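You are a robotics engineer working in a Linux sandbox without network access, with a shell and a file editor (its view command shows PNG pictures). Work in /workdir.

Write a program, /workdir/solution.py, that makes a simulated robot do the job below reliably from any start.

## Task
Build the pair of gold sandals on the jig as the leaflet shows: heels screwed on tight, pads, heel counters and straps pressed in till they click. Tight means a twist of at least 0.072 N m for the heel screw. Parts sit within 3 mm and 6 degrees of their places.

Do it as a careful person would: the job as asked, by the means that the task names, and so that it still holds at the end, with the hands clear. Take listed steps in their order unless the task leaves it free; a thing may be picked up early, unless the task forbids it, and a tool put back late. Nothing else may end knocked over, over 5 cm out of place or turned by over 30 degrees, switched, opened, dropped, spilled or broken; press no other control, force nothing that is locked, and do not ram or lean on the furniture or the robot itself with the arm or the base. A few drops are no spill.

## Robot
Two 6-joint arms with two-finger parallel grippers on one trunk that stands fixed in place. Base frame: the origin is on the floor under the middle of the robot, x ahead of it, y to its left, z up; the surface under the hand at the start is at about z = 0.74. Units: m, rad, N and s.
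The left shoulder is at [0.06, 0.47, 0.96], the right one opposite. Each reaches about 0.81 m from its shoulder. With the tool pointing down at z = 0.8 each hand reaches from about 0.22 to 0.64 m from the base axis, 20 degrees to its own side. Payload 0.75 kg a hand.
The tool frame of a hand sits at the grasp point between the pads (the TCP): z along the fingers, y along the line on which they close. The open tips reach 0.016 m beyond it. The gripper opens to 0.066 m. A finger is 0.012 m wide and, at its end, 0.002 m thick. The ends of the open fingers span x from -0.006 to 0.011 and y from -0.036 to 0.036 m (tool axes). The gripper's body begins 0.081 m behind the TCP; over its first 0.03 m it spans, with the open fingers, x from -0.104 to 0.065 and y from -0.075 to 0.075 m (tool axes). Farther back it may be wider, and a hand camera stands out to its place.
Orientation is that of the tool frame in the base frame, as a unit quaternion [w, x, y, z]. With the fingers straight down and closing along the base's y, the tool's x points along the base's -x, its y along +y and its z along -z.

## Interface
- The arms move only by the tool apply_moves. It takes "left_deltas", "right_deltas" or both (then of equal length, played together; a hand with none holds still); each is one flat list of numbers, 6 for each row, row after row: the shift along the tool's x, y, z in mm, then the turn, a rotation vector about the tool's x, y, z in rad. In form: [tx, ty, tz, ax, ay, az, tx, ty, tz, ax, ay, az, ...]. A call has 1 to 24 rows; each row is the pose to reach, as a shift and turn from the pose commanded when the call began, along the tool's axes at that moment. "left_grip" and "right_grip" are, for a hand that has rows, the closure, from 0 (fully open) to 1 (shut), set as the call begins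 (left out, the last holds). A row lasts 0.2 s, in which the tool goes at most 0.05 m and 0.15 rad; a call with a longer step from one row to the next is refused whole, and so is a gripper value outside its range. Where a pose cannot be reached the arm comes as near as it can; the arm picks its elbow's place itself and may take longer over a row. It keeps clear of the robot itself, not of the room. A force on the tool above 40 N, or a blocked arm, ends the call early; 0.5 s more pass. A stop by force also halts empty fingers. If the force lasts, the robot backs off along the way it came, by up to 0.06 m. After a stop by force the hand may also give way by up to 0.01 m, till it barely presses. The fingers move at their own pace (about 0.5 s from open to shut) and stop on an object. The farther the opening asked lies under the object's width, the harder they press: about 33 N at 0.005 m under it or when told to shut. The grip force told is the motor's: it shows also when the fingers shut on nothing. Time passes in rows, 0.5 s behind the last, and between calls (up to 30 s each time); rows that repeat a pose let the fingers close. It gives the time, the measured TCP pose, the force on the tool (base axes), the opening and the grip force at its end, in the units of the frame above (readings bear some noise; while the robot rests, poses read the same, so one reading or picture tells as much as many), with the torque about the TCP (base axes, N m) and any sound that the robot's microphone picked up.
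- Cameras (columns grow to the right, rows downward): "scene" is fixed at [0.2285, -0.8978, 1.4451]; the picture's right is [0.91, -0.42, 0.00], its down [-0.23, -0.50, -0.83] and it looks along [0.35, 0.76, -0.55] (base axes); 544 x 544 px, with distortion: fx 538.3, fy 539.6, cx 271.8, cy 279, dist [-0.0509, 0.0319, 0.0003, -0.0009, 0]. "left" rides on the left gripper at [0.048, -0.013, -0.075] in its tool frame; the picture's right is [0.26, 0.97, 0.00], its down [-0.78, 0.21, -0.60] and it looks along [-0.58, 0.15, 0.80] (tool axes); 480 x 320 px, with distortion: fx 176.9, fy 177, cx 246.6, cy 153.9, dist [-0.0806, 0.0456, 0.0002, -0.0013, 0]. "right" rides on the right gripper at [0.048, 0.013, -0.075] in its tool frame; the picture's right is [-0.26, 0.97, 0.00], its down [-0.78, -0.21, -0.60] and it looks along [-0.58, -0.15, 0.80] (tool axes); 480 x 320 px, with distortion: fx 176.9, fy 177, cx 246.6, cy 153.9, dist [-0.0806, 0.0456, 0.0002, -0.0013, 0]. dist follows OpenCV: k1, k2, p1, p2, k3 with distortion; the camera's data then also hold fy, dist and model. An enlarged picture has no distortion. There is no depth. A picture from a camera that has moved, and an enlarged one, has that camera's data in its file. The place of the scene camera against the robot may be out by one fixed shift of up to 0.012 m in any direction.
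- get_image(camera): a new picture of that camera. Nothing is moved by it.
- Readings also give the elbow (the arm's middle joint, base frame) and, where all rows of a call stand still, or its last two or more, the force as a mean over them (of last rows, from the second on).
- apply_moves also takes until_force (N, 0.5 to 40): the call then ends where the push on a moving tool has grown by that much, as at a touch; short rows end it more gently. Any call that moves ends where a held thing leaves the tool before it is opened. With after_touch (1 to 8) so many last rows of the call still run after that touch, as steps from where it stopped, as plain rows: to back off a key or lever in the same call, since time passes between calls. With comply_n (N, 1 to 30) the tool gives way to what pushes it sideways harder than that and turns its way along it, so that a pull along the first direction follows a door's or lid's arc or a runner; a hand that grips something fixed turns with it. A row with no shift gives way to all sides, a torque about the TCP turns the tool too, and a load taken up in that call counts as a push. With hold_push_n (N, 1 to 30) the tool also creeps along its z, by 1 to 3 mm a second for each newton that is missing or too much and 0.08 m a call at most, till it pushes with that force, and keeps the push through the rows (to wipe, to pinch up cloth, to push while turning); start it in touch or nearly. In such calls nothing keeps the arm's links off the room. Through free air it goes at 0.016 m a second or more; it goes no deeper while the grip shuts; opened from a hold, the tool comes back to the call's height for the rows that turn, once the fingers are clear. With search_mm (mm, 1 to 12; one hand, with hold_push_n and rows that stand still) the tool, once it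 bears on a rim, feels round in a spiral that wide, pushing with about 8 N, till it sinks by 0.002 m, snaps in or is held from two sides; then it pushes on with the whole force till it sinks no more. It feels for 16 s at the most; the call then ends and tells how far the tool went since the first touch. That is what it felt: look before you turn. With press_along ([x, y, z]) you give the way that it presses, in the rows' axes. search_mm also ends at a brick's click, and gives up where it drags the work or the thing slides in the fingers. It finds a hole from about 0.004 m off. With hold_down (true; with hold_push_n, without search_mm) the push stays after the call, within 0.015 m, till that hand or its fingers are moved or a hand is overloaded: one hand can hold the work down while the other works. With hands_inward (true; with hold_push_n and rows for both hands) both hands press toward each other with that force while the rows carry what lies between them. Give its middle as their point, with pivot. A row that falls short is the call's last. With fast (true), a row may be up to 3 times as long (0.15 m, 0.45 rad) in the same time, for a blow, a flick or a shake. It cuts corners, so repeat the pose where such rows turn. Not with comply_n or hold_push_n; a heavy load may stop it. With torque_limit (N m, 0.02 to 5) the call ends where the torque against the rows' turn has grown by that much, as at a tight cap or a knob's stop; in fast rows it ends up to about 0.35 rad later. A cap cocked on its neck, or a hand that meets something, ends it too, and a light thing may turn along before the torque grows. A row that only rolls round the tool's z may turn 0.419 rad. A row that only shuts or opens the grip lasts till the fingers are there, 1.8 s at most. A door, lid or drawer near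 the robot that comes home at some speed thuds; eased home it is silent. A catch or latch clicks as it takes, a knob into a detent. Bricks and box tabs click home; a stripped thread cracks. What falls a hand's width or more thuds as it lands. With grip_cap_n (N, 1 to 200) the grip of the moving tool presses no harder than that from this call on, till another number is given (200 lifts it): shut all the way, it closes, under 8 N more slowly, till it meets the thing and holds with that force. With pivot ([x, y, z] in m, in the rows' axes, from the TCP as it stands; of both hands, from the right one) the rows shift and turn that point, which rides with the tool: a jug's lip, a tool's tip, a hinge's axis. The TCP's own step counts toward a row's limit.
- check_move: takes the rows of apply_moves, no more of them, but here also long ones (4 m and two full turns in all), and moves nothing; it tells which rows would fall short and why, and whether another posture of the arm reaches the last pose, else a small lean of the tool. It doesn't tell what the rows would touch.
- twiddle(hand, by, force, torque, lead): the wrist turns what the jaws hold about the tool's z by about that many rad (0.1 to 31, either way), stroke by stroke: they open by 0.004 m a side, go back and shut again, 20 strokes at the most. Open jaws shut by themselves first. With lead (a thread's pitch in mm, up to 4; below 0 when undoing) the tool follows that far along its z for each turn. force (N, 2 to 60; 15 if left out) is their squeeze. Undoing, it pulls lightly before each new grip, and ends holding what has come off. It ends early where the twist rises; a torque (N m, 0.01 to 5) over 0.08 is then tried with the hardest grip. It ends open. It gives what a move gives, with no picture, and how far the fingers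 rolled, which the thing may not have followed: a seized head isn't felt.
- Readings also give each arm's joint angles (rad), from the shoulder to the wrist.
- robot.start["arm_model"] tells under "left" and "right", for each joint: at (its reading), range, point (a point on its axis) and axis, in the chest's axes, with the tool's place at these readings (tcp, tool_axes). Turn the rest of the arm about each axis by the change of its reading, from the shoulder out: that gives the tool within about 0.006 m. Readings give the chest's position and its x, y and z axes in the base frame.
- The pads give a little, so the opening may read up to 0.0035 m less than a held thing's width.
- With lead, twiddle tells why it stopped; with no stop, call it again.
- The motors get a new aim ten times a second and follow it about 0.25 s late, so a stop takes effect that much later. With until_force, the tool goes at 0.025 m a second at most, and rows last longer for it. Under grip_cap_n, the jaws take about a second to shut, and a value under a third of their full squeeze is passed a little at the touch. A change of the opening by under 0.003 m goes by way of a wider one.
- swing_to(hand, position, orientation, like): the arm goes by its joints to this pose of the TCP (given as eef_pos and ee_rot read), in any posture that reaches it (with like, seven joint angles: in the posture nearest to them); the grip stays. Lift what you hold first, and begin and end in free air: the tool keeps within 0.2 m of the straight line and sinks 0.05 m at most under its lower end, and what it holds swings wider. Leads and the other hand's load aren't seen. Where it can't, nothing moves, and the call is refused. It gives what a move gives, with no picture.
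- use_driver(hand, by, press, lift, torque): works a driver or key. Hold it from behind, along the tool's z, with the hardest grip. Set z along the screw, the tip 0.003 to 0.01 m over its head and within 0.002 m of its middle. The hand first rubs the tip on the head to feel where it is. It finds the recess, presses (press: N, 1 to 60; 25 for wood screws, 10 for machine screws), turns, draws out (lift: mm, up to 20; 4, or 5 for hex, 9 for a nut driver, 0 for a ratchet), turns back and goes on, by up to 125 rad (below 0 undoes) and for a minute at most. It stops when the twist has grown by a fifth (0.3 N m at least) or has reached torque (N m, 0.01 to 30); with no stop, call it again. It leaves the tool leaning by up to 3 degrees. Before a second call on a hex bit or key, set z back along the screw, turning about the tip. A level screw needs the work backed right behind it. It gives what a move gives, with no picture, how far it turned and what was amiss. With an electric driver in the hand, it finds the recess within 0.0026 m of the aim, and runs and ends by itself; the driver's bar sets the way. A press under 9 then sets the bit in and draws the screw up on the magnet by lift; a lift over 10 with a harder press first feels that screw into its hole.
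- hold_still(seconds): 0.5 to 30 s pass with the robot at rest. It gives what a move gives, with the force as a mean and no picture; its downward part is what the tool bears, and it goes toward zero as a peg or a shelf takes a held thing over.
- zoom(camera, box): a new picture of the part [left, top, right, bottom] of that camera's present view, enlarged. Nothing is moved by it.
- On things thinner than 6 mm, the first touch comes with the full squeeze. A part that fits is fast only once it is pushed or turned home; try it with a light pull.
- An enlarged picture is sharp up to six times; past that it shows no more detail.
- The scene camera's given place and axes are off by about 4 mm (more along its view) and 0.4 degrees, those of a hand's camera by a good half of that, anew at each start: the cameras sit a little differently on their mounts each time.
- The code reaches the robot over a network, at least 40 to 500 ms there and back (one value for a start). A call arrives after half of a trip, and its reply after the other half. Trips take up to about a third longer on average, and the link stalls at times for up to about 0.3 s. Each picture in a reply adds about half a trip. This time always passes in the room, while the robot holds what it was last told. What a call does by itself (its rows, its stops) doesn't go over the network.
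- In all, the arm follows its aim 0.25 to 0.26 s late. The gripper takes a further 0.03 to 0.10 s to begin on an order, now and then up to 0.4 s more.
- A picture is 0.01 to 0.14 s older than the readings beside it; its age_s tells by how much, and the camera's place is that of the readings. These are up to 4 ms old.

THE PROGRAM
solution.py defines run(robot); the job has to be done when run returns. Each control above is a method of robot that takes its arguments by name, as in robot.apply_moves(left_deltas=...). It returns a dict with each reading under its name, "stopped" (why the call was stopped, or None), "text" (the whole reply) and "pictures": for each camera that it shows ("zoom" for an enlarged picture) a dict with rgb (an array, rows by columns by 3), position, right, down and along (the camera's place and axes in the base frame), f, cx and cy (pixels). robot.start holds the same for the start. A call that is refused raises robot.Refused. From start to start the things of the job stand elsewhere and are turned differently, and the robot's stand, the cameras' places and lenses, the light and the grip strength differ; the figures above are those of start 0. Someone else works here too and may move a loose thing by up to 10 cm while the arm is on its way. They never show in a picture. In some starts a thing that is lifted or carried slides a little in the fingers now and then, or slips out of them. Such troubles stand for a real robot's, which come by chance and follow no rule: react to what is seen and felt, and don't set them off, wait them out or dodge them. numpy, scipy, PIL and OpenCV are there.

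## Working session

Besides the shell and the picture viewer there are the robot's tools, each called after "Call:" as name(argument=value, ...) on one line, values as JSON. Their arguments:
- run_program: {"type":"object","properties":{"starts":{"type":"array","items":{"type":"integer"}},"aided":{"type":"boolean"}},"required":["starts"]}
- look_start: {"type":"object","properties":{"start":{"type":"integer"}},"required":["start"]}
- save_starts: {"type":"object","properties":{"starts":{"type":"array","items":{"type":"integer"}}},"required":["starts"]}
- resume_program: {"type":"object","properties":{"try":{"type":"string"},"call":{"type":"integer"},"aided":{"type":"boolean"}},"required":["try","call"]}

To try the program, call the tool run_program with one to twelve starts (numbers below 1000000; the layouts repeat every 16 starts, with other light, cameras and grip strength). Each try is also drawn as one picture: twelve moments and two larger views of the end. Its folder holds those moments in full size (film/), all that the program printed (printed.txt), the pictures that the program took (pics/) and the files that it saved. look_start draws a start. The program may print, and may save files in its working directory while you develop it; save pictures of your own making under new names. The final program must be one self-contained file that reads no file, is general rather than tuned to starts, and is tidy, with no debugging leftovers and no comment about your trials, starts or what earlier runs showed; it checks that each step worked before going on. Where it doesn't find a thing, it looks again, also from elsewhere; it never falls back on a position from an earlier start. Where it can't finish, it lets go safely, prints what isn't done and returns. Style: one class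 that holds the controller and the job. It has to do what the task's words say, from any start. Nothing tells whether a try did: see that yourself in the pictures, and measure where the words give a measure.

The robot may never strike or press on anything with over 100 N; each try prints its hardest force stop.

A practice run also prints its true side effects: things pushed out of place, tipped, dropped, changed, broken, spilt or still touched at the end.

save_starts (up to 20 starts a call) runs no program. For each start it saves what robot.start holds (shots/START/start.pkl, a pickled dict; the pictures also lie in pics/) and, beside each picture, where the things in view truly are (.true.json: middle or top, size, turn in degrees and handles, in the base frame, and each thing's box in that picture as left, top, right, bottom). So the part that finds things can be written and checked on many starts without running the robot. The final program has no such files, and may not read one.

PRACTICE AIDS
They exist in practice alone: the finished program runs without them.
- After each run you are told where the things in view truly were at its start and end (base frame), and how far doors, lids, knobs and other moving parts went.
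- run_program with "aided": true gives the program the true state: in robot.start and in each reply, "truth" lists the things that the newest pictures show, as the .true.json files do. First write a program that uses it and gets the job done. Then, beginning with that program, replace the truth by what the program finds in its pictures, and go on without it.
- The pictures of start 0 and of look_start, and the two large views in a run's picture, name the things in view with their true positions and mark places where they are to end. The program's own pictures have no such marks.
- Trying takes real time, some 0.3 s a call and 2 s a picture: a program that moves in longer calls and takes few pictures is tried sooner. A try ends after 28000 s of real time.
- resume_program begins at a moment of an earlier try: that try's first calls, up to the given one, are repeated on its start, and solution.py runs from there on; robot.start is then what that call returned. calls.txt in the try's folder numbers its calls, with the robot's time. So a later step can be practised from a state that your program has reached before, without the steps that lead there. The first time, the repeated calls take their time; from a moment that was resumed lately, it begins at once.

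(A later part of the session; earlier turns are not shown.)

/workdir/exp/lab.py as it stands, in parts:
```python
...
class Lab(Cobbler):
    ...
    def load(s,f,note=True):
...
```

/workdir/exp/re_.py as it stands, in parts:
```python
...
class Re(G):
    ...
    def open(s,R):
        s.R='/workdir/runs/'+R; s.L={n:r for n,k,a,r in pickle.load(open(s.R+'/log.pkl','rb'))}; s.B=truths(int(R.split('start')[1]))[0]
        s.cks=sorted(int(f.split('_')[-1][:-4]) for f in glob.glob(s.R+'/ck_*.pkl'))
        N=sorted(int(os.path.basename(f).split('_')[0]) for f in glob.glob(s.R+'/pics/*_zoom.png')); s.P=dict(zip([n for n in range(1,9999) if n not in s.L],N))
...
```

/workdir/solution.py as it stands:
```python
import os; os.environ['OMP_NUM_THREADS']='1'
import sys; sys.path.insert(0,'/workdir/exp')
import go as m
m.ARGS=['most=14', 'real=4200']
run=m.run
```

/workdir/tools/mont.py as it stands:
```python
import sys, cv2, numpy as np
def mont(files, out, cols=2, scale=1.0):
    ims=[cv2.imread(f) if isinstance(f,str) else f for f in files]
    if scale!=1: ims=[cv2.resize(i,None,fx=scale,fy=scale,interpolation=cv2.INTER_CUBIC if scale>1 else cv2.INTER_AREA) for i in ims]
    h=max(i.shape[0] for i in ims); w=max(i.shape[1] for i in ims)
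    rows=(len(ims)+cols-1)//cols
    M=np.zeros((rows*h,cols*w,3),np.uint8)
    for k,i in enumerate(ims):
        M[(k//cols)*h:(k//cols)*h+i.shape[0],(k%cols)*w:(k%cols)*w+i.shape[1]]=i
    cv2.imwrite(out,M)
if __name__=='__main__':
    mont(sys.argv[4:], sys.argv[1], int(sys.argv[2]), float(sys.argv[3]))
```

```bash
cd /workdir/exp; cat hy.py; cat re_.py; cat lab.py; time python hy.py 063 | cut -c1-200; python tl.py 060
```

```text
# per stroke: truth heel yaw, measured screw offset, directly fitted heel yaw
from re_ import *
import re
r=None; out=[]
for R in sys.argv[2:]:
    if r is None: r=Re(R)
    else: r.open(R)
    k=0;tr=np.nan;turned=0;last=None;done=0
    for l in open('/workdir/runs/%s/log.txt'%R):
        m=re.match(r'\s+([\d.]+) (\S+) ([\d.]+) \(.*\((\S+), (\d+)\)',l)
        if m: tr=float(m[4])+90; turned=float(m[1])
        m=re.match(r'#(\d+) t\d+\s+meas find_head (\d)',l)
        if 'STEP pad' in l or 'Mishap' in l and k: break
        if m and turned<39:
            n=int(m[1]); r.at(n); V=r.last(n,int(m[2])); side=[k_ for k_,v in r.shoes.items() if 'screw' in v and not v['screw'].fast][0]; sh=r.shoes[side]; sc=sh['screw']
            if last is not None: sh['sole'].local,sc.local=last
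            sc.local[2,3]=SEAT_TOP*MM+max(RUN_DOWN-turned,0)*THREAD
            Cobbler.measure(r,V,sc,((1.2,1.2,.3),.5),r.marks('screw',side)); last=sh['sole'].local,sc.local; k+=1; o=sc.local[:2,3]*1e3
            h=sh['heel']; h.local=np.eye(4); q=Cobbler.measure(r,V,h,((.7,.7,.2),(.3,.3,4)),r.marks('screw',side))
            out.append((R[-2:],side[0],V[0].arm.hand[0],turned,tr,*o,rotvec(h.local)[2]/DEG,q,rotvec(world(sh['sole']))[2]/DEG,h.local[1,3]*1e3))
        if 'STEP' in l: k=0;last=None;turned=0;tr=np.nan
pickle.dump(out,open(sys.argv[1],'wb'))
# rebuild views of a run offline: r=Re(run); r.at(ck); r.view(call)
from go import *
import json,glob
class Re(G):
    def __init__(s,R):
        super().__init__(Fake(0)); s.open(R)
    def open(s,R):
        s.R='/workdir/runs/'+R; s.L={n:r for n,k,a,r in pickle.load(open(s.R+'/log.pkl','rb'))}; s.B=truths(int(R.split('start')[1]))[0]
        s.cks=sorted(int(f.split('_')[-1][:-4]) for f in glob.glob(s.R+'/ck_*.pkl'))
        N=sorted(int(os.path.basename(f).split('_')[0]) for f in glob.glob(s.R+'/pics/*_zoom.png')); s.P=dict(zip([n for n in range(1,9999) if n not in s.L],N))
    def at(s,n): return s.load(s.R+'/ck_%d.pkl'%max(c for c in s.cks if c<=n),False)
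    def view(s,n):
        r=dict(s.L[max(k for k in s.L if k<n)]); r['text']=''; s.note(r); j=json.load(open(s.R+'/pics/%03d_zoom.json'%s.P[n])); j=j.get('camera',j) if isinstance(j.get('camera'),dict) else j
        a=min(s.arms.values(),key=lambda a:np.linalg.norm((forward(a.hand,a.joints)@MOUNTS[a.hand])[:3,3]+shoulder_of(a.hand)-j['position']))
        j['rgb']=cv2.imread(s.R+'/pics/%03d_zoom.png'%s.P[n])[...,::-1].copy()
        v=make_view(j,node(tool_at(a,a.joints)@mount_of(a)),[b for x in s.arms.values() for b in s.blinds(x,x.joints)]); balance(v,s.bodies()); v.arm=a; return v
    def zooms(s,n0,n1): return [n for n in range(n0,n1+1) if n not in s.L]
    def last(s,n,count=3): return [s.view(k) for k in s.zooms(n-12,n)[-count:]]
    def park(s,a): pass
import os; os.environ['OMP_NUM_THREADS']='1'
from dev import *
from built import *
import built
cv2.setNumThreads(1)
NAMES={'block heel':'heel','heel counter':'counter','wide strap':'wide','bow strap':'bow','heel screw':'screw','heel pad':'pad','left sandal sole':'left sole','right sandal sole':'right sole'}
class Spy:
    def __init__(s,robot): s.r=robot; s.start=robot.start; s.Refused=robot.Refused; s.n=0; s.log=[]; s.last=robot.start; s.truth=robot.start.get('truth',[])
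    def __getattr__(s,k):
        def f(**a):
            s.n+=1
            try: r=getattr(s.r,k)(**a)
            except s.Refused as e: pickle.dump((k,a,str(e),s.log[-3:]),open('refused.pkl','wb')); print('REFUSED',k,e); raise
            if 'truth' in r: s.truth=r['truth']
            if k!='zoom':
                s.last=r; s.log.append((s.n,k,a,{x:y for x,y in r.items() if x not in('pictures','truth')}))
                odd=[l for l in r['text'].split('\n') if not l.startswith(('left_','right_','left joints','right joints','clock','chest','stops so far'))]
                if odd or r['stopped']: print('   #%d %s:'%(s.n,k),' | '.join(odd)[:330])
            return r
        return f
class Fake:
    Refused=ValueError
    def __init__(s,S): s.start=pickle.load(open(f'/workdir/shots/{S}/start.pkl','rb'))
class Lab(Cobbler):
    def __init__(s,robot):
        super().__init__(Spy(robot)); s.ims=[]
    def save(s,tag,**extra):
        class P(pickle.Pickler):
            def persistent_id(_,o): return ids.get(id(o))
        ids={id(v):k for k,v in s.shared().items()}
        P(open('ck_%s.pkl'%tag,'wb')).dump(({k:v for k,v in s.__dict__.items() if not callable(v) and k not in('troubles','robot','kinds','limbs','ims','fixed','table','board','jig','leaflet','driver')}|dict(lf=s.leaflet.local),s.robot.n,s.robot.start['pictures'],extra)); pass
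    def shared(s):
        d={}
        for n,k in s.kinds.items(): d['k'+n]=k; d['s'+n]=k.shape
        for i,b in enumerate(s.fixed): d['f%d'%i]=b
        for i,b in enumerate(s.limbs.fingers+[s.limbs.palm,s.limbs.lens,s.limbs.link]): d['l%d'%i]=b
        return d
    def load(s,f,note=True):
        class U(pickle.Unpickler):
            def persistent_load(_,k): return s.shared()[k]
        d,s.robot.n,s.robot.start['pictures'],extra=U(open(f,'rb')).load(); s.__dict__.update(d)
        for p in s.parts: p.lost=getattr(p,'lost',False)
        for a in s.arms.values(): a.task=getattr(a,'task',None)
        if 'lf' in d: s.leaflet.local,s.leaflet.shape=d['lf'],leaflet_shape(220)
        if note: s.note(s.robot.start)
        return extra
    def from_truth(s,S):
        B,T=truths(S); s.B=B; s.parts=[]
        for a in s.arms.values(): a.base=pose(shoulder_of(a.hand)-B)
        for t in T:
            if t['name'] in NAMES:
                n=NAMES[t['name']]; R=rot(EZ*(t['yaw']+90)*DEG)@rot(-EY*t['tilt']*DEG); F=pose(t['centre']-B-R@s.kinds[n].shape.middle,R)
                if 'sole' in n: F=pose((-.076,SIDE[n.split()[0]]*.18,.009))
                if n=='pad': F[2,3]=.0175
                s.add_part(n,F)
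    def tr(s,name): return [(((t['centre']-s.B)*1e3).round().astype(int).tolist(),t['yaw'],t['tilt']) for t in s.robot.truth if NAMES.get(t['name'])==name]
    def show(s,view,targets=()): s.ims.append(draw(view,targets,s.bodies(),spacing=5))
    def dump(s,cols=3,scale=.75):
        if s.ims: mont(s.ims,'/workdir/tmp/a.png',cols,scale)
        pickle.dump(s.robot.log,open('log.pkl','wb'))
67 r R0   tilt   0.0   0.0  off -0.2 -1.3 yaw nan .PP
69 r R0   tilt   0.1   0.0  off -0.2 -1.3 yaw nan -
69 l R2   tilt   1.6   1.4  off  0.1 -1.3 yaw nan .PPPPPPPPPPPPPP
72 r R0   tilt   0.4   0.1  off -0.2 -1.3 yaw nan .PP
70 r R0   tilt   0.3   0.1  off -0.1 -1.2 yaw nan .
79 r R0   tilt   0.1  -0.1  off -0.2 -1.2 yaw nan .
83 l R3   tilt   2.1   2.2  off  0.2 -1.2 yaw nan .
76 r R3   tilt   2.2   2.3  off  0.1 -1.1 yaw nan .
73 r R0   tilt   0.2  -0.1  off -0.2 -1.0 yaw nan .PPPPPPPP
72 l R3   tilt   2.0   2.4  off  0.4 -0.9 yaw nan .
73 l R0   tilt   0.1  -0.3  off -0.4 -0.9 yaw nan .
78 r R0   tilt   0.4   0.1  off -0.2 -0.8 yaw nan .
71 r R0   tilt   0.0  -0.1  off -0.3 -0.7 yaw nan .
70 l L0   tilt   0.2  -0.2  off  0.6 -0.6 yaw nan .
67 l R3   tilt   1.8   2.4  off  0.3 -0.5 yaw nan .
83 r R0   tilt   0.1  -0.1  off -0.3 -0.4 yaw nan .
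76 l L0   tilt   0.2  -0.2  off -0.1  0.0 yaw nan .P
79 l R8   tilt   5.2   6.0  off  0.4  0.4 yaw nan .
71 l R0   tilt   0.0  -0.0  off  0.0  0.4 yaw nan .P
65 r R0   tilt   0.2   0.2  off -0.1  0.5 yaw nan .P
78 l R0   tilt   0.2   0.0  off  0.3  0.5 yaw nan .P
65 l L0   tilt   0.2  -0.2  off  0.1  0.9 yaw nan .PP
[[1.0, 0.99, 0.55, 0.06], [0.99, 1.0, 0.55, 0.07], [0.55, 0.55, 1.0, 0.27], [0.06, 0.07, 0.27, 1.0]]
real	0m0.619s
user	0m0.491s
sys	0m0.062s
```

```bash
cd /workdir/exp; rm -f 063; cat p1.py | head -50; cat > pp.py <<'E'
# calls round each pad snap: dz, dxy, gap, sounds
import glob,re,pickle,sys,numpy as np
for R in sorted(sum((glob.glob('/workdir/runs/%s*'%p) for p in sys.argv[1:]),[])):
    try: L=pickle.load(open(R+'/log.pkl','rb'))
    except Exception: continue
    steps=[(int(m[1]),m[2]) for l in open(R+'/log.txt') if (m:=re.match(r'#(\d+) t\d+ STEP (\w+)',l))]
    for i,(n,k,a,r) in enumerate(L):
        st=[s for c,s in steps if c<n][-1:] 
        if st==['pad'] and re.search('heard.*snap',r['text']):
            h=[h for h in('left','right') if h+'_deltas' in a][0]
            if r[h+'_finger_gap']<.01: continue
            p0=np.array(r[h+'_eef_pos']); o=[]
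            for n2,k2,a2,r2 in L[i:i+4]:
                d=(np.array(r2[h+'_eef_pos'])-p0)*1e3; s=''.join(w[0].upper() for w in re.findall('snap|pop',r2['text']))
                o.append('%s(%.1f %.1f %.1f F%.0f %.0f %.0f g%.0f)'%(s,*d,*r2[h+'_contact_force'],r2[h+'_finger_gap']*1e3))
            print(R[-11:-8],R[-2:],h[0],' '.join(o))
E
python pp.py 060 063 | cut -c1-170
```

```text
from go import *
ARGS=[]
def lift(s,a): s.send(a,[a.aim-.09*np.eye(6)[1],a.aim-.14*np.eye(6)[1]])
def wait(s,t): s.note(s.robot.hold_still(seconds=t))
def run(robot):
    s=G(robot); s.B=truths(69)[0]; s.load('/workdir/runs/060_start69/ck_1228.pkl'); out=sys.stdout; sys.stdout=open('log.txt','w',1)
    s.advance(); pad=s.shoes['left']['pad']; print('inserted',pad.fast,file=out)
    ways=pad.kind.presses; a=s.arms['right']; k=(ways.cost+effort(a,ways,world(pad)[None],s.bodies(pad))[0]).argmin(); T=s.seat('pad','left')@pose(turn=rotvec(inv(s.seat('pad','left'))@world(pad))*EZ)@ways.tool[k]
    for F,side,dwell in ((0,0,0),(0,0,0),(0,0,10),(0,0,30),(15,0,2),(15,0,20),(12,6,3),(12,-6,3),(0,0,0),(0,0,0)):
        was=pad.fast; s.touch(a,T); o=[pad.fast]
        if F:
            s.follow(a,[a.joints],.004,force=-F*EZ,point=apply(T,TIP)); o+=[pad.fast]
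            if side: s.follow(a,[a.joints],.004,force=-F*EZ+side*EY,point=apply(T,TIP)); o+=[pad.fast]
        if dwell: wait(s,dwell); o+=[pad.fast]
        if F: s.push(a,3.5,apply(T,TIP)); o+=[pad.fast]
        lift(s,a); o+=['lift %.0f'%(-s.miss(a,T,TIP)[2]*1e3),pad.fast]
        if pad.fast: wait(s,15); o+=[pad.fast]
        s.back_off(a,.025); V=s.glance([a],pad); P=pad.local.copy(); seat=s.gauge([a],pad,'pad','left',(1.5,3))
        print(F,side,dwell,'was',int(was),*[x if isinstance(x,str) else int(x) for x in o],(offset(world(pad),seat)*SC)[:3].round(1),file=out); pad.local=P
    sys.stdout=out; pickle.dump(s.robot.log,open('log.pkl','wb'))
060 65 l S(0.0 0.0 0.0 F1 -1 2 g28) P(-0.1 0.1 -0.9 F-1 2 2 g42) (-0.1 -1.5 18.0 F4 -5 0 g42) (-3.0 1.0 43.4 F1 -1 -0 g42)
060 65 r S(0.0 0.0 0.0 F7 8 17 g28) (0.2 -0.3 0.1 F3 5 8 g28) P(1.4 -0.9 0.7 F3 4 4 g42) (-0.4 0.2 18.1 F3 5 0 g42)
060 67 l S(0.0 0.0 0.0 F-5 5 2 g28) (0.5 0.7 -0.6 F-4 6 2 g42) (2.5 4.2 16.6 F-1 2 -1 g42) (-0.4 9.2 47.4 F-2 2 -0 g42)
060 67 r S(0.0 0.0 0.0 F-2 -1 2 g28) (0.5 0.3 -0.2 F3 4 1 g43) (1.4 1.7 18.2 F1 1 -1 g43) (0.8 0.6 48.1 F-1 -1 -1 g43)
060 69 l S(0.0 0.0 0.0 F-3 5 4 g28) P(-0.1 0.3 -0.2 F-4 5 0 g42) (-3.2 6.1 15.2 F-0 0 0 g42) (-12.8 20.8 37.9 F2 -1 -0 g42)
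060 70 l S(0.0 0.0 0.0 F-1 -0 4 g28) (-0.2 0.0 0.1 F-1 2 -1 g42) (1.0 -1.3 17.0 F1 -1 0 g42) (0.3 -1.1 47.6 F0 -1 -0 g42)
060 70 r S(0.0 0.0 0.0 F-1 -5 4 g42) (-0.8 2.8 18.5 F4 6 1 g42) (-0.6 3.1 47.7 F-0 1 -0 g42) (267.4 -278.2 -11.8 F-4 -1 -1 g66)
060 71 l S(0.0 0.0 0.0 F4 -4 14 g28) P(-0.2 0.1 0.0 F5 -8 9 g28) (0.9 -0.1 0.2 F1 0 -1 g42) (-1.0 0.5 18.1 F1 -2 0 g42)
060 71 r S(0.0 0.0 0.0 F0 1 6 g28) (0.1 -0.4 -1.0 F-2 -2 3 g42) (0.0 0.1 14.5 F-1 -1 -1 g42) (0.5 -0.3 44.5 F1 1 -1 g42)
060 72 l S(0.0 0.0 0.0 F3 -4 3 g28) (-0.1 -0.1 -0.2 F-0 2 0 g42) (-3.2 2.4 15.6 F-2 1 -1 g42) (-8.8 5.7 44.2 F-3 2 0 g42)
060 72 r S(0.0 0.0 0.0 F-1 -1 3 g28) P(0.0 0.1 -0.3 F4 3 1 g42) (-1.2 0.0 17.1 F-2 -3 -0 g42) (-2.2 0.6 45.0 F2 3 -1 g42)
060 73 l S(0.0 0.0 0.0 F5 -6 6 g28) (0.0 -0.1 0.2 F-4 4 0 g42) (0.2 -1.2 16.8 F3 -5 -1 g42) (-0.2 1.4 47.2 F-2 3 -2 g42)
060 73 r S(0.0 0.0 0.0 F-2 -2 4 g28) P(-0.3 -0.1 -1.4 F-4 -5 3 g42) (-0.1 0.2 14.6 F-0 -1 -0 g42) (0.1 0.1 44.8 F2 4 1 g42)
060 76 l S(0.0 0.0 0.0 F2 -3 4 g28) P(1.2 1.6 -0.3 F2 -1 5 g42) (0.7 -0.2 16.7 F-2 2 -2 g42) (0.8 0.1 46.0 F6 -6 2 g42)
060 76 r S(0.0 0.0 0.0 F-1 -1 2 g28) (-0.2 0.0 -0.1 F-7 -8 2 g42) (-2.6 -2.1 18.4 F-4 -6 -1 g42) (-6.7 -5.5 45.5 F4 8 1 g42)
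060 78 l S(0.0 0.0 0.0 F-3 4 2 g28) P(-3.4 -2.6 0.8 F-2 -0 9 g41) (-2.5 -1.5 18.5 F1 -2 0 g42) (-1.4 0.5 48.5 F0 -2 0 g42)
060 78 r S(0.0 0.0 0.0 F0 0 4 g28) (0.5 0.3 -0.4 F1 2 6 g42) (0.0 1.7 14.8 F0 -0 -1 g42) (0.1 0.1 44.5 F-2 -3 -1 g42)
060 79 l S(0.0 0.0 0.0 F2 -4 4 g28) (-2.0 -2.3 0.0 F1 -4 8 g42) (-5.4 2.3 15.8 F2 -1 -0 g42) (-13.2 12.6 41.1 F0 1 -1 g42)
060 79 r S(0.0 0.0 0.0 F-5 -6 1 g28) (-1.2 0.1 -2.1 F-6 -6 2 g42) (0.2 0.9 15.1 F-1 -0 -1 g42) (-0.7 0.6 44.2 F-2 -1 -1 g42)
060 83 l S(0.0 0.0 0.0 F-1 -0 6 g28) (0.1 -0.6 -1.5 F1 -2 8 g42) (0.2 2.4 17.8 F-0 0 1 g42) (-2.2 9.3 48.8 F-4 5 -2 g42)
060 83 r S(0.0 0.0 0.0 F2 2 6 g28) (-0.1 -0.1 -0.1 F3 2 0 g42) (0.4 0.2 17.0 F1 0 -1 g42) (-1.2 -1.1 43.2 F2 2 -0 g42)
063 84 l S(0.0 0.0 0.0 F6 -9 6 g28) (2.6 1.9 0.6 F5 -8 8 g42) (0.0 4.4 17.4 F-3 5 -2 g42) (-3.8 11.3 44.3 F0 -1 -1 g42)
063 84 r S(0.0 0.0 0.0 F-0 -1 3 g28) (-0.7 -0.8 -2.2 F-2 -3 1 g42) (0.7 1.1 14.3 F1 2 -1 g42) (-1.0 -1.6 44.0 F-1 -2 -2 g42)
063 85 l S(0.0 0.0 0.0 F-0 1 2 g28) P(-0.1 0.1 -0.1 F-5 4 -0 g42) (-3.9 7.3 14.8 F3 -4 -1 g42) (-12.1 20.5 38.9 F1 -1 -1 g42)
063 85 r S(0.0 0.0 0.0 F3 2 0 g28) P(-0.9 0.2 11.2 F4 5 -0 g28) (-1.6 -0.5 43.7 F-6 -4 -2 g28) (-48.0 -219.4 -22.8 F-1 0 -1 g28)
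063 85 r S(0.0 0.0 0.0 F2 2 4 g28) (0.1 0.0 -0.2 F-1 -2 0 g42) (-1.0 -0.1 15.3 F7 7 1 g42) (-1.6 -0.9 45.7 F4 3 1 g42)
063 85 r S(0.0 0.0 0.0 F-2 -1 6 g28) (-0.2 0.4 -1.8 F1 2 3 g42) (0.6 0.8 14.0 F2 1 -1 g42) (-0.5 0.3 44.7 F1 1 -1 g42)
063 86 l S(0.0 0.0 0.0 F-2 2 5 g28) (-0.1 0.4 -0.2 F-2 2 -0 g42) (0.0 -0.1 14.9 F-1 2 -2 g42) (-1.0 1.1 44.1 F1 0 -0 g42)
063 86 r S(0.0 0.0 0.0 F-3 -7 2 g28) (1.1 -0.5 -0.6 F-3 -7 4 g42) (0.2 1.1 15.9 F2 4 0 g42) (-2.7 1.7 44.2 F1 4 1 g42)
063 89 l S(0.0 0.0 0.0 F3 -4 5 g28) (0.0 0.0 -0.1 F1 -2 0 g42) (1.2 1.1 17.8 F5 -7 -0 g42) (0.8 3.1 47.9 F-4 6 -1 g42)
063 89 r S(0.0 0.0 0.0 F-3 -3 4 g28) (0.2 0.2 -0.4 F-3 -5 6 g42) (-0.3 0.7 15.4 F2 2 -0 g42) (0.1 0.7 45.7 F2 2 1 g42)
063 90 l S(0.0 0.0 0.0 F-6 10 3 g28) (0.4 0.6 -2.6 F-4 5 3 g42) (1.3 2.9 11.8 F6 -8 1 g42) (-0.2 0.7 41.8 F3 -5 2 g42)
063 90 r S(0.0 0.0 0.0 F-0 -1 2 g28) P(0.2 -0.3 -0.7 F-1 -1 2 g42) (-0.1 0.8 16.4 F1 3 -1 g42) (1.1 -0.8 45.1 F1 0 -0 g42)
063 90 r S(0.0 0.0 0.0 F1 -1 0 g28) P(-0.4 0.1 13.0 F2 3 0 g28) (-1.3 -1.0 44.8 F0 1 0 g28) (-42.6 -157.5 -20.2 F2 2 -0 g28)
063 91 l S(0.0 0.0 0.0 F-2 2 1 g28) P(-0.1 0.1 -0.3 F-3 2 2 g42) (-2.7 3.9 16.1 F-4 5 -2 g42) (-6.6 8.8 44.9 F-2 3 -1 g42)
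063 91 r S(0.0 0.0 0.0 F-1 -1 4 g28) P(0.0 0.3 -0.1 F-2 -2 0 g42) (1.4 0.8 17.0 F5 5 2 g42) (0.4 0.6 46.0 F-0 0 -1 g42)
063 93 l S(0.0 0.0 0.0 F-2 1 3 g28) P(1.8 1.2 -0.5 F-2 2 4 g42) (1.8 -0.1 15.5 F5 -7 1 g42) (-0.3 0.9 46.3 F0 0 -0 g42)
063 93 l S(0.0 0.0 0.0 F5 -6 -2 g27) (0.2 0.3 34.1 F2 -2 -2 g27) (-43.3 280.3 -20.2 F-3 1 6 g28) (-44.6 278.1 -19.8 F-1 -3 4 g42)
063 94 l S(0.0 0.0 0.0 F-3 4 2 g28) (0.1 0.2 -2.1 F-2 4 3 g42) (0.7 -0.9 16.2 F2 -3 -0 g42) (0.2 0.3 43.5 F1 -0 -1 g42)
063 94 r S(0.0 0.0 0.0 F-0 -3 6 g28) P(0.1 0.0 -1.3 F-2 -3 4 g42) (0.7 1.6 16.5 F3 5 0 g42) (-1.2 1.8 44.9 F2 4 1 g42)
063 94 r S(0.0 0.0 0.0 F-1 -4 5 g28) P(-0.4 -0.3 -2.0 F-2 -2 2 g42) (-0.4 2.0 15.8 F3 4 -0 g42) (-3.0 0.7 43.8 F1 0 -1 g42)
063 95 l S(0.0 0.0 0.0 F8 -9 3 g28) (1.1 1.4 -0.5 F5 -6 4 g42) (-1.7 4.2 10.1 F7 -8 -1 g42) (-6.4 9.1 42.7 F-4 6 -2 g42)
063 95 r S(0.0 0.0 0.0 F7 6 5 g28) (-0.9 -0.9 -0.8 F4 3 3 g42) (-2.5 -0.1 12.4 F-2 -2 -2 g42) (-3.4 -0.1 43.3 F-5 -5 -2 g42)
063 96 l S(0.0 0.0 0.0 F1 -1 7 g28) (0.0 0.3 0.5 F-4 5 -1 g42) (-1.2 1.9 14.9 F6 -7 0 g42) (-5.2 7.5 45.3 F2 -3 0 g42)
063 96 r S(0.0 0.0 0.0 F-2 -1 3 g28) P(1.9 -1.2 0.4 F-2 -4 5 g42) (0.3 0.4 16.1 F-2 -4 -2 g42) (-1.8 2.4 44.7 F5 7 -1 g42)
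063 96 r S(0.0 0.0 0.0 F-4 -4 3 g28) (-0.3 0.2 -1.2 F-7 -7 3 g42) (1.2 -1.1 14.5 F1 1 0 g42) (0.6 -2.5 43.0 F1 -1 -0 g42)
063 98 l S(0.0 0.0 0.0 F-3 4 3 g28) (0.5 -0.9 -2.6 F3 -4 4 g42) (0.9 -0.9 13.6 F6 -8 0 g42) (0.2 -0.5 44.6 F3 -4 0 g42)
063 98 r S(0.0 0.0 0.0 F-2 -2 4 g28) P(0.0 -0.5 -2.0 F-1 -1 1 g42) (-1.2 -0.6 13.3 F-3 -3 -1 g42) (-0.8 -1.2 41.4 F-3 -3 -2 g42)
063 99 l S(0.0 0.0 0.0 F7 -9 12 g28) P(-0.1 0.1 0.2 F5 -7 9 g28) (-3.6 -2.1 0.2 F3 -6 9 g42) (-3.7 0.4 18.0 F3 -5 1 g42)
063 99 r S(0.0 0.0 0.0 F1 0 1 g28) P(-0.1 -0.1 -0.2 F2 2 0 g42) (-1.3 -0.4 14.7 F1 2 -1 g42) (-1.2 0.7 44.2 F-1 -1 -1 g42)
```

```bash
cd /workdir/exp; ls -t ../tmp/*.pkl | head -5; ls ../runs | grep -E '^06[12]'; python - <<'E'
import pickle,glob,itertools
for f in sorted(glob.glob('/workdir/tmp/hy*.pkl')):
    o=pickle.load(open(f,'rb'))
    for k,g in itertools.groupby(o,key=lambda r:r[:3]):
        g=list(g); print(*k,' '.join('%s/%.1f,%.1f'%('%.0f'%r[4],r[5],r[6]) for r in g))
E
```

```text
../tmp/h2.pkl
../tmp/h1.pkl
../tmp/cross.pkl
../tmp/driver_views.pkl
../tmp/parts21.pkl
061_start69
062_start69
```

```bash
cd /workdir/exp; python - <<'E'
import pickle,glob,itertools
for f in ('/workdir/tmp/h1.pkl','/workdir/tmp/h2.pkl'):
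    o=pickle.load(open(f,'rb'))
    for k,g in itertools.groupby(o,key=lambda r:r[:3]):
        g=list(g); print(*k,' '.join('%2s/%4.1f'%('%.0f'%r[4],r[6]) for r in g))
E
ls -la --time-style=full-iso ../runs/061_start69 ../runs/062_start69 | cut -c30-120 | head -40; cat ../runs/061_start69/printed.txt ../runs/062_start69/printed.txt | cut -c1-200 | head -40; ls -t *.py | head -12
```

```text
84 l r nan/ 0.4 -1/ 0.1 -1/ 0.2  2/-0.7  2/-0.9  2/-0.9  1/-0.8  1/-0.9  2/-0.5  2/-0.3
84 r r nan/-0.1  1/-0.9  1/-1.2  1/-0.7  1/-0.4  1/-1.1  1/-1.4  1/-1.2  1/-0.7  1/-1.0  1/-0.1
86 r r nan/ 0.1  1/-0.9  1/-1.0  1/-0.8  1/-0.3 -1/-0.1 -4/ 0.6 -1/ 0.3 -1/-0.0 -1/ 0.2
86 l l nan/-0.6  0/-0.4  0/-0.8  0/-0.5  2/-1.0  1/-1.8  1/-1.3  1/-1.6  1/-1.4  1/-1.6  1/-1.3
90 r r nan/-0.5  0/-0.3 -3/ 0.9 -3/ 0.4 -2/-0.0 -2/-0.2  1/-0.7  0/-0.1  2/-0.7  2/-0.7
93 r r nan/ 0.0 -1/-0.1  2/-0.9  2/-0.7 -1/-0.4 -1/-0.2 -2/ 0.1 -2/ 0.1 -2/ 0.3 -1/-0.1
93 l l nan/-0.6  0/-0.9  0/-0.8  1/-0.7  1/-0.4  1/-1.2  1/-1.2  1/-1.9  1/-2.2  1/-1.8
99 r r nan/-0.9  2/-0.6  1/-0.5  1/-0.5  1/-1.0  1/-1.2  2/-1.3  0/-0.1  1/-0.6  1/-0.9
99 l r nan/-0.3  1/-0.6  1/-0.2  1/-0.5  2/-0.9  2/-0.8  3/-0.6  2/-0.7  1/-0.1  1/-1.0
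95 l r nan/-0.6  0/-0.9  0/-0.8  0/-0.8  0/-1.3  0/-1.4  1/-1.6  1/-1.3  0/-0.8  1/-0.9
95 r r nan/ 0.3 -1/-0.3  0/-0.1  0/-0.5  0/-0.8 -1/-0.4  1/-1.2  1/-0.9  1/-0.6  1/-0.8
85 r r nan/ 0.5  1/-0.8  1/-0.8  1/-0.3  3/-1.1  3/-1.2  2/-1.0  2/-1.1  1/-0.9  2/-0.7
85 l r nan/ 0.2  0/-0.1  1/-0.8  1/-1.1  1/-0.7  2/-1.0  2/-0.4  1/-0.7  1/-0.5  4/-0.9
89 r r nan/-0.5  0/-0.5 -1/ 0.3 -1/ 0.2 -1/ 0.7 -2/ 0.6 -2/-0.2 -1/ 0.1 -1/ 0.6  0/-0.0
89 l r nan/ 0.1  2/-0.4  1/ 0.0  0/ 0.1  0/-0.2  0/-0.4  0/-0.5  0/ 0.2 -1/-0.1  0/-0.5
91 l r nan/-1.1  1/-0.6  1/-0.8  1/-0.7  1/-0.9  1/-0.3  1/-0.9  1/-0.7  2/-0.8  3/-1.0
91 r r nan/ 0.7 -1/-0.0 -1/-0.4 -1/-0.2  1/ 0.0  0/-0.5  0/-0.6  0/-0.5  0/-0.2  2/-1.1
94 r r nan/-0.5  1/ 0.1  1/ 0.1  2/-0.7  2/-0.2  1/-0.6  2/-0.9  1/-0.2  0/-0.2  2/-0.9
94 l l nan/ 0.4  0/-0.5  1/-0.8  1/-0.8  1/-0.7  0/-0.8  0/-0.8  1/-1.1  1/-0.1  2/-0.8
98 r r nan/-0.6 -3/ 0.4 -2/ 0.0 -2/ 0.7 -2/-0.3  2/-0.9  2/-1.3  1/-0.4  2/-0.4  2/-1.0
98 l r nan/-0.5  2/-0.3  1/-0.7  1/-0.7  1/-0.9  1/-1.0  0/-0.5  0/-0.3  0/-0.3  1/-0.8
96 r r nan/-0.3  0/-0.3  2/-0.4  1/-0.3  1/-1.1  0/-0.3  0/ 0.5 -1/-0.5  0/-0.0  1/-0.3
96 l r nan/ 0.3  0/-0.1 -1/-0.1 -1/-0.3 -1/-0.2  1/-0.8  1/-0.6  1/-0.6  1/-0.5  1/-0.8


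 4096 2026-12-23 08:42:32.390645979 +0000 .
 4096 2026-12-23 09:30:41.910767854 +0000 ..
31679 1970-01-01 00:00:00.000000000 +0000 calls.txt
26628 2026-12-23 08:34:59.233000941 +0000 ck_1228.pkl
 4096 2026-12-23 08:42:32.370645978 +0000 film
95238 1970-01-01 00:00:00.000000000 +0000 film.png
 3276 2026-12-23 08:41:30.402643364 +0000 log.txt
 4096 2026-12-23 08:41:30.326859823 +0000 pics
 1077 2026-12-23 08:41:30.430861528 +0000 printed.txt
  126 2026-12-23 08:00:26.074611524 +0000 solution.py
 4096 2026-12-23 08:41:30.426643365 +0000 v



 4096 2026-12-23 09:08:40.070712101 +0000 .
 4096 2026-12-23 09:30:41.910767854 +0000 ..
44242 1970-01-01 00:00:00.000000000 +0000 calls.txt
26706 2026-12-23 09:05:22.755545195 +0000 ck_1826.pkl
26648 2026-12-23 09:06:55.726707700 +0000 ck_1868.pkl
 4096 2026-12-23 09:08:40.010712098 +0000 film
10503 1970-01-01 00:00:00.000000000 +0000 film.png
46128 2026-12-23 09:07:21.022708767 +0000 log.pkl
 6834 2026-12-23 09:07:11.723116665 +0000 log.txt
12288 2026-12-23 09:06:55.554481440 +0000 pics
 1520 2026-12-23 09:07:21.014708766 +0000 printed.txt
  126 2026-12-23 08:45:08.297626348 +0000 solution.py
 4096 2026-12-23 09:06:55.718707700 +0000 v
inserted False
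0 0 0 was 0 1 lift 59 0 [ 0.5 -0.1 -0.9]
0 0 0 was 0 1 lift 60 0 [ 0.3 -0.1 -1.3]
0 0 10 was 0 1 1 lift 56 0 [ 0.4 -0.  -1.2]
0 0 30 was 0 1 1 lift 64 0 [ 0.5  0.  -1.2]
15 0 2 was 0 1 1 1 1 lift 53 1 1 [ 0.5  0.3 -1.1]
15 0 20 was 1 1 1 1 1 lift 53 0 [ 0.7 -0.4 -1.2]
Traceback (most recent call last):
  File "/workdir/exp/p1.py", line 18, in run
    s.back_off(a,.025); V=s.glance([a],pad); P=pad.local.copy(); seat=s.gauge([a],pad,'pad','left',(1.5,3))
                                                                      ~~~~~~~^^^^^^^^^^^^^^^^^^^^^^^^^^^^^^
  File "/workdir/exp/go.py", line 34, in gauge
    seat=super().gauge(arms,part,step,side,*k)
  File "/workdir/exp/built.py", line 2320, in gauge
    raise RuntimeError("the %s is not seen where it should be" % part.kind.name)
RuntimeError: the pad is not seen where it should be
l start [-0.2  0.4] screw -115.0 heel 2.0 sole -1.0
   mid -75.0 3.0; l back [0.  0.3] screw -95.0 heel 3.0 sole 0.0
   mid 72.0 4.0; l back [ 0.3 -0.4] screw -97.0 heel 3.0 sole 0.0
   mid 71.0 4.0; l back [0.2 0.7] screw -98.0 heel 3.0 sole -1.0
   mid 70.0 3.0; l back [0.3 0.4] screw -99.0 heel 3.0 sole -1.0
   mid 16.0 4.0; l back [0.3 0.5] screw -98.0 heel 3.0 sole -1.0
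   mid 69.0 5.0; l back [0.1 0.1] screw -88.0 heel 4.0 sole 0.0
   mid 74.0 6.0; l back [0.2 0.6] screw -92.0 heel 5.0 sole 0.0
   mid 19.0 5.0; l back [0.1 0.8] screw -99.0 heel 4.0 sole -1.0
   mid 69.0 5.0; l back [0.3 0.6] screw -97.0 heel 4.0 sole -1.0
   mid 69.0 5.0; l back [0.3 0.6] screw -88.0 heel 4.0 sole 0.0
r start [-0.   0.6] screw 175.0 heel 2.0 sole -1.0
   mid -38.0 4.0; stopped in row 6 (right hand): the held thing left the tool;
r back [0.7 0.6] screw -60.0 heel 2.0 sole -1.0
   mid 114.0 3.0; r back [0.2 0.6] screw -90.0 heel 2.0 sole 0.0
   mid 84.0 3.0; r back [0.2 0.7] screw -119.0 heel 1.0 sole 0.0
   mid 54.0 2.0; r back [0.5 0.5] screw -146.0 heel 3.0 sole 0.0
   mid 11.0 4.0; r back [0.7 0.5] screw -156.0 heel 4.0 sole 0.0
   mid 17.0 4.0; r back [0.5 0.2] screw -169.0 heel 2.0 sole 0.0
stopped in row 5 (right hand): the held thing left the tool;
pp.py
hy.py
ev.py
tl.py
built.py
go.py
cmp.py
mock.py
b79.py
b83.py
yw.py
s68b.py
```

```bash
cd /workdir; ls runs | cut -c1-3 | uniq -c | tail -12 | tr '\n' ' '; for r in runs/055_* runs/056_*; do echo "$r: $(grep -E '^\s+[0-9.]+ \S+ [0-9.]+ ' $r/log.txt | head -24 | sed -E 's/^\s+([0-9.]+) (\S+) ([0-9.]+).*\((-?[0-9.]+), ([0-9]+)\)$/\1:\2:\4/' | tr '\n' ' ' | sed 's/\.0 / /g' | cut -c1-330)"; done
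```

```text
      1 052       1 053       1 054       1 055       1 056      12 057      12 058      12 059      12 060       1 061       1 062      12 063 runs/055_start17: 4.4:0.053:-91 8.8:0.063:-93 13.2:0.089:-93 17.6:0.079:-94 22.0:0.036:-94 26.4:0.104:-94 30.8:0.012:-96 35.2:0.103:-96 39.6:0.075:-96 40.6:0.098:-95 41.6:0.062:-95 42.6:0.042:-95 43.6:0.026:-95 
runs/056_start17: 
```

```bash
cd /workdir; grep -nE "find_head|sits screw|meas gauge" runs/063_start93/log.txt | tail -32 | head -24 | cut -c1-120; F=$(grep -E "find_head" runs/063_start93/log.txt | sed -E 's/^#([0-9]+).*/\1/'); set -- $F; python tools/mont.py tmp/a.png 1 1 runs/063_start93/v/${8}_screw.jpg runs/063_start93/v/${22}_screw.jpg runs/063_start95/v/$(grep -E "find_head" runs/063_start95/log.txt | sed -E 's/^#([0-9]+).*/\1/' | sed -n 7p)_screw.jpg
```

```text
106:#615 t905    meas find_head 2 0.76 [ 0.1  0.  -0.5  0.1  0.   0.3]
110:#642 t937    meas find_head 2 0.76 [-0.2 -0.  -0.6  0.1 -0.   0.1]
114:#669 t969    meas find_head 2 0.89 [ 0.1  0.2 -0.5 -0.   0.  -0. ]
118:#698 t1001    meas find_head 2 0.89 [-0.  -0.  -0.5  0.  -0.  -0.3]
122:#730 t1034    meas find_head 2 0.89 [ 0.3  0.4 -0.5  0.  -0.  -0. ]
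127:#757 t1062    meas find_head 2 0.89 [-0.5 -0.3 -0.5  0.   0.   0.3]
132:#785 t1092    meas find_head 2 0.89 [ 0.2  0.  -0.5  0.  -0.  -0.3]
134:#790 t1097    meas gauge 2 0.89 [-0.2  0.1 -0.   0.1 -0.  -0.1]
135:#790 t1097   sits screw right [ 0.4 -0.3 -5.3  0.9 -0.8  0. ] False ([-76, -56, 64], -99.0, 0)
146:#818 t1166    meas gauge 2 0.80 [-0.8  0.8 -1.2  0.1  0.1  0. ]
148:#838 t1186    meas gauge 2 0.86 [-0.6  0.3 -0.3  0.2 -0.9 -0.5]
149:#838 t1186   sits screw left [-0.2 -0.4 -0.4 -0.1 -1.1 -0. ] False ([-75, 55, 69], -175.0, 0)
151:#845 t1202    meas find_head 2 0.71 [ 0.2 -0.2 -0.4 -0.5 -0.2 -0.3]
156:#871 t1232    meas find_head 2 0.75 [-0.5  0.5 -0.2 -0.3 -0.1 -0.8]
160:#897 t1262    meas find_head 2 0.77 [-0.1  0.1 -0.1 -0.1 -0.  -0.1]
164:#920 t1290    meas find_head 2 0.75 [ 0.1 -0.2 -0.1 -0.1 -0.   0. ]
168:#943 t1318    meas find_head 2 0.73 [-0.   0.1 -0.1 -0.   0.   0.1]
172:#964 t1344    meas find_head 2 0.68 [-0.  -0.1 -0.2 -0.1  0.  -0.1]
176:#988 t1372    meas find_head 2 0.65 [-0.1 -0.6 -0.  -0.  -0.   0.1]
180:#1012 t1400    meas find_head 2 0.76 [-0.1 -0.2 -0.6  0.1  0.  -0.2]
184:#1036 t1429    meas find_head 2 0.79 [-0.   0.2  0.2  0.   0.  -0.1]
188:#1061 t1458    meas find_head 2 0.73 [-0.1 -0.2  0.1 -0.1 -0.1  0.3]
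192:#1088 t1486    meas find_head 2 0.85 [ 0.3  0.1  0.2 -0.1  0.1 -0.2]
197:#1110 t1509    meas find_head 2 0.82 [ 0.  -0.1  0.2 -0.   0.   0. ]
```

View /workdir/tmp/a.png

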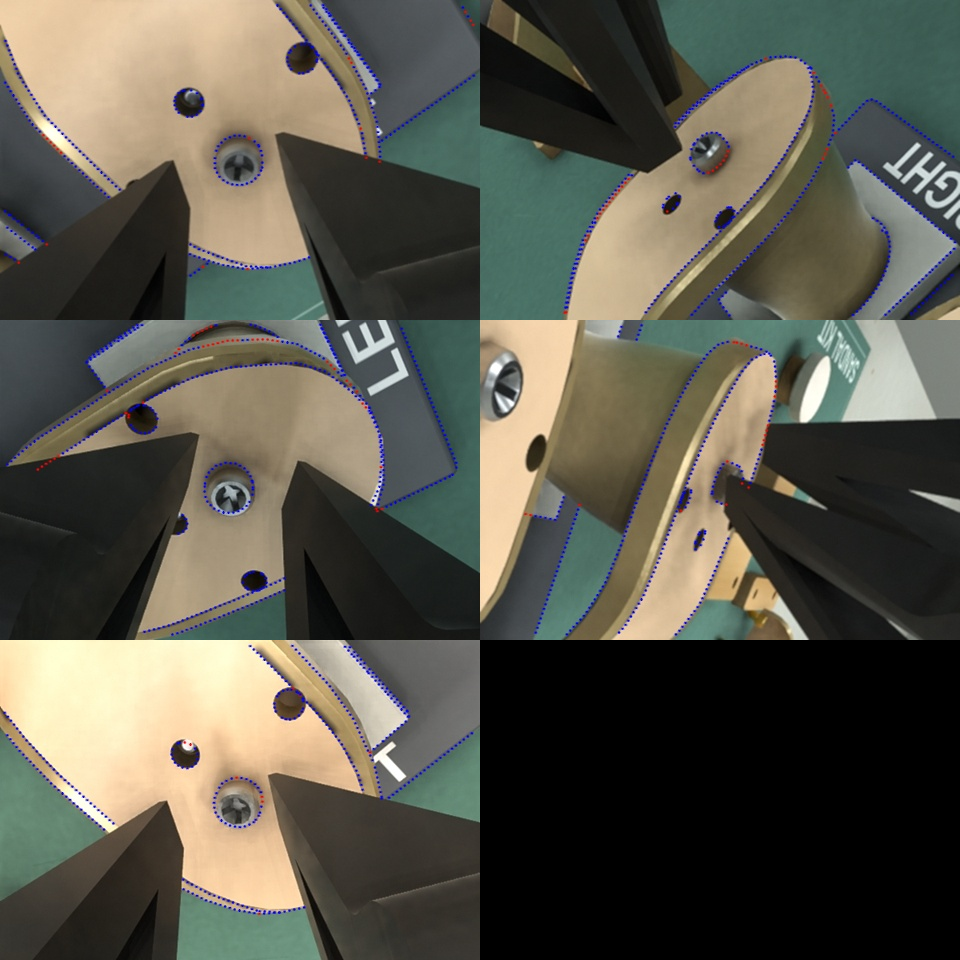

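```bash
cd /workdir; grep -B1 -E "^\s+off " runs/063_start93/log.txt | grep creep | sed -n '2,4p;14,15p' | cut -c1-230; python - <<'E'
import glob,re,numpy as np
for R in sorted(glob.glob('runs/063_*')):
    o=[];cur=[];prev=''
    for l in open(R+'/log.txt'):
        if l.startswith('      off') and 'creep' in prev:
            v=np.array(re.findall(r'\((\S+) (\S+) (\S+)\|(\S+?)\)',prev),float); cur.append((v[-1,2],v[-1,3],v[-5,2] if len(v)>4 else np.nan))
        if 'STEP' in l and cur:
            c=np.array(cur); cur=[]
            if len(c)>6: o.append('end %.1f±%.1f F%.0f early %.1f±%.1f'%(c[:,0].mean(),c[:,0].std(),c[:,1].mean(),np.nanmean(c[:,2]),np.nanstd(c[:,2])))
        prev=l
    print(R[-2:],' | '.join(o))
E
grep -h -E "^\s+[0-9.]+ 0 " runs/063_*/log.txt | awk '{print $3}' | sort -n | uniq -c | tr '\n' ' '; sed -n 1,145p src/e_arm.py | grep -nA14 "def leaning\|def lag"
```

```text
#488 t752   creep 19 (-0.1 -0.0 0.8|2)(0.3 0.4 0.2|2)(0.6 -0.1 -0.1|0)(0.5 -0.1 -0.2|1)(0.7 -0.1 -0.7|5)(0.7 0.0 -0.8|8)(0.7 0.0 -0.8|8)(0.7 0.2 -0.8|9)(0.8 0.3 -0.9|11)
#520 t789   creep 20 (0.8 1.0 1.6|3)(0.9 0.3 0.8|2)(-0.1 -0.9 -0.6|6)(0.1 -0.7 -0.6|8)(0.1 -0.7 -0.6|9)(0.1 -0.5 -0.7|10)(0.2 -0.4 -0.7|11)(0.2 -0.3 -0.7|10)(0.3 -0.2 -0.8|10)
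#546 t820   creep 14 (-0.4 -0.8 2.4|0)(-0.5 -1.0 2.0|1)(-1.2 -1.3 -0.2|1)(-1.3 -1.2 -0.5|2)(-1.0 -1.1 -0.6|2)(-1.0 -0.8 -0.6|2)(-0.7 -0.6 -0.4|4)(-0.2 -0.1 -0.5|5)(-0.3 0.2 -0.5|5)
#888 t1249   creep 13 (-0.0 -0.0 3.1|2)(-0.1 0.1 2.7|2)(-1.3 -0.3 1.8|3)(-0.8 -1.1 1.5|12)(-0.6 -1.2 1.6|11)(-0.6 -1.2 1.5|14)(-0.5 -1.1 1.5|10)(-0.5 -1.2 1.6|12)(-0.3 -1.2 1.6|11)
#911 t1277   creep 10 (-0.1 -0.1 3.8|2)(-0.1 0.1 3.6|2)(0.5 1.7 1.8|1)(0.3 1.6 1.7|3)(0.8 0.2 1.8|6)(0.8 0.1 1.7|9)(0.9 -0.1 1.6|12)(0.9 -0.4 1.6|13)(1.1 -0.6 1.5|13)
84 end -0.2±0.1 F10 early -0.1±0.2 | end -0.5±0.2 F11 early -0.4±0.2
85 end -1.7±0.1 F8 early -1.4±0.2 | end -1.2±0.1 F8 early -1.0±0.3
86 end -0.9±0.2 F8 early -0.8±0.2 | end -0.4±0.2 F10 early -0.3±0.2
89 end -1.5±0.1 F10 early -1.2±0.3 | end -1.8±0.3 F7 early -1.3±0.6
90 end -1.5±0.2 F13 early -1.2±0.2 | end -1.1±0.1 F8 early -0.9±0.3
91 end -1.0±0.1 F8 early -0.9±0.1 | end -1.1±0.1 F8 early -0.9±0.2
93 end -0.7±0.1 F9 early -0.7±0.1 | end 1.7±0.2 F10 early 1.8±0.1
94 end -0.7±0.2 F12 early -0.5±0.1 | end -0.4±0.1 F7 early -0.3±0.2
95 end -1.0±0.3 F6 early -0.8±0.5 | end -2.0±0.6 F7 early -1.5±0.7
96 end -2.4±0.3 F9 early -1.7±0.5 | end -2.1±0.2 F7 early -1.7±0.5
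98 end -1.7±0.1 F11 early -1.4±0.3 | end -2.2±0.2 F7 early -1.7±0.4
99 end -1.2±0.2 F9 early -1.0±0.2 | end -0.9±0.2 F9 early -0.8±0.2
      1 0.1       1 0.3       1 6.9       1 7.0       6 7.1       6 7.2      11 7.3       6 7.4      18 7.5      32 7.6      47 7.7      64 7.8      52 7.9      44 8.0      22 8.1       8 8.2       3 8.3       1 8.4       1 17.8       2 18.2 64:def lag(hand, joints):
65-    """How far a command must lie from the joints: the sag, and the friction either way."""
66-    tool, axes, points = chain(hand, joints)
67-    masses = ((0.8, 0.3 * points[1] + 0.7 * points[2], 2), (0.75, 0.35 * points[2] + 0.65 * points[3], 3),
68-              (0.75, apply(tool, (-0.02, 0, -0.11)), 6))
69-    load = np.zeros(6)
70-    for mass, centre, count in masses:
71-        load[:count] += np.sum(axes * np.cross(centre - points, -9.81 * mass * EZ), 1)[:count]
72-    sag = -load * (0, 3.4, 1.8, 0, 6.0, 0)
73-    friction = np.array([2.2, 7, 7.5, 2.3, 2.8, 3.5]) + np.abs(load) * (0, 2.1, 0, 0, 0, 0)
74-    return sag * 1e-3, friction * 1e-3
75-
76-
77-MOUNTS = {"left": pose((0.048, -0.013, -0.075), (-0.5443, -0.4189, 1.2644)),
78-          "right": pose((0.048, 0.013, -0.075), (-0.4485, -0.5834, 1.759))}
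--
118:def leaning(arm, joints, force, point):
119-    """How far the joints are to be led for the tool to put a force on a point."""
120-    lever = point - tool_at(arm, joints)[:3, 3]
121-    wrench = (np.array([force, np.cross(lever, force)]) @ arm.base[:3, :3]).ravel()
122-    return jacobian(arm.hand, joints + arm.bias[:6]).T @ wrench / STIFFNESS
123-
124-
125-def mount_of(arm):
126-    return nudged(MOUNTS[arm.hand], arm.bias[6:12])
127-
128-
129-def calibrate(arm):
130-    """Fit the arm's biases to all the camera poses that pictures have given so far."""
131-    for _ in range(6 if len(arm.sightings) < 10 else 2):
132-        normal, right = np.diag(BIAS_SPREAD ** -2), -arm.bias / BIAS_SPREAD ** 2
```

```bash
cd /workdir; cat tools/ed.py tools/build.py; grep -n "examine" runs/063_start98/log.txt | tail -6 | cut -c1-120; grep -n "examine" runs/063_start94/log.txt | tail -3 | cut -c1-120;  grep -n "examine" runs/063_start93/log.txt | tail -3 | cut -c1-120; grep -n "examine.*pad" runs/0[56]*/log.txt | wc -l; grep -n "centre_screw\|POP" -n exp/mock.py; ls runs/063_start84/ck_* | sort -t_ -k3 -n | head -2; sed -n '/def pokes/,/^def /p' src/*.py
```

```text
def sub(p,*pairs):
    import glob
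    p=p if '/' in p else glob.glob('/workdir/src/%s_*.py'%p)[0]; t=open(p).read()
    for a,b in zip(pairs[::2],pairs[1::2]):
        if '…' in a:
            x,y=a.split('…'); assert t.count(x)==1,(p,x,t.count(x)); i=t.index(x); j=t.index(y,i+len(x)) if y else len(t); t=t[:i]+b+t[j:]
        else:
            assert t.count(a)==1,(p,a,t.count(a)); t=t.replace(a,b)
    open(p,'w').write(t)
import glob,sys
def text(dev):
    out=''
    for f in sorted(glob.glob('/workdir/src/[a-z]_*.py')):
        body=''.join(l for l in open(f) if '# DEV' not in l or dev and not l.startswith('from')).strip('\n')
        out+=('' if not out else '\n\n' if body.startswith('    ') else '\n\n\n')+body
    return out+'\n'
open('/workdir/exp/built.py','w').write(text(True))
if len(sys.argv)>1:
    open('/workdir/solution.py','w').write(text(False) if sys.argv[1]=='final' else "import os; os.environ['OMP_NUM_THREADS']='1'\nimport sys; sys.path.insert(0,'/workdir/exp')\nimport %s as m\nm.ARGS=%r\nrun=m.run\n"%(sys.argv[1],sys.argv[2:]))
10:#185 t262  examine [168. 267.  19.] ('screw', array([168., 267.,  24.]), 'up 1.00')
46:#297 t441  examine [18. 75. 29.] ('left sole', array([-71., 109., -18.]), 'up 0.94')
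273:#1431 t1832  examine [-120. -341.   13.] ('pad', array([-120., -340.,   10.]), 'up 1.00')
284:#1448 t1871  examine [-120. -340.   12.] ('pad', array([-102., -301.,   15.]), 'up -1.00')
314:#1617 t2092  examine [-118.  340.   13.] ('pad', array([-120.,  340.,   10.]), 'up 1.00')
338:#1759 t2258  examine [-121.  340.   13.] ('pad', array([-121.,  339.,   10.]), 'up 1.00')
11:#187 t287  examine [275. 270.  10.] ('screw', array([275., 267.,  13.]), 'up 1.00')
268:#1452 t1912  examine [ -21. -160.   12.] ('pad', array([ -21., -160.,   15.]), 'up -1.00')
298:#1616 t2156  examine [-20. 209.  13.] ('pad', array([-19., 208.,  15.]), 'up -1.00')
285:#1596 t2339  examine [-152.  373.   19.] None
286:#1603 t2357  examine [-87. 458.  10.] None
287:#1611 t2379  examine [-75. 201.  19.] None
10
42:        if F==5 and not (os.environ.get('POP') and s.undone()[0][0]=='pad' and not hasattr(s,'redone')): s.robot.r.sound='heard: snap'
58:    def centre_screw(s,side): s.redone=1; print('  redo',side,file=out); super().centre_screw(side)
runs/063_start84/ck_190.pkl
runs/063_start84/ck_237.pkl
def pokes(top):
    """Grasps that put the shut fingertips on the top of a part, so many mm over its origin."""
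    turns = [rot(EZ * angle) @ DOWN @ rot(EY * lean * DEG) for angle in around(16) for lean in range(-56, 57, 8)]
    tools = [pose(top * MM * EZ - turn @ (TIP - np.clip(30 * turn[2, 0], -5, 5) * MM * EX), turn) for turn in turns]
    return holds(tools, *np.zeros((2, len(tools))), [0.2 + 1.5 * abs(turn[1, 2]) for turn in turns])


def strain(arm, tools):
```

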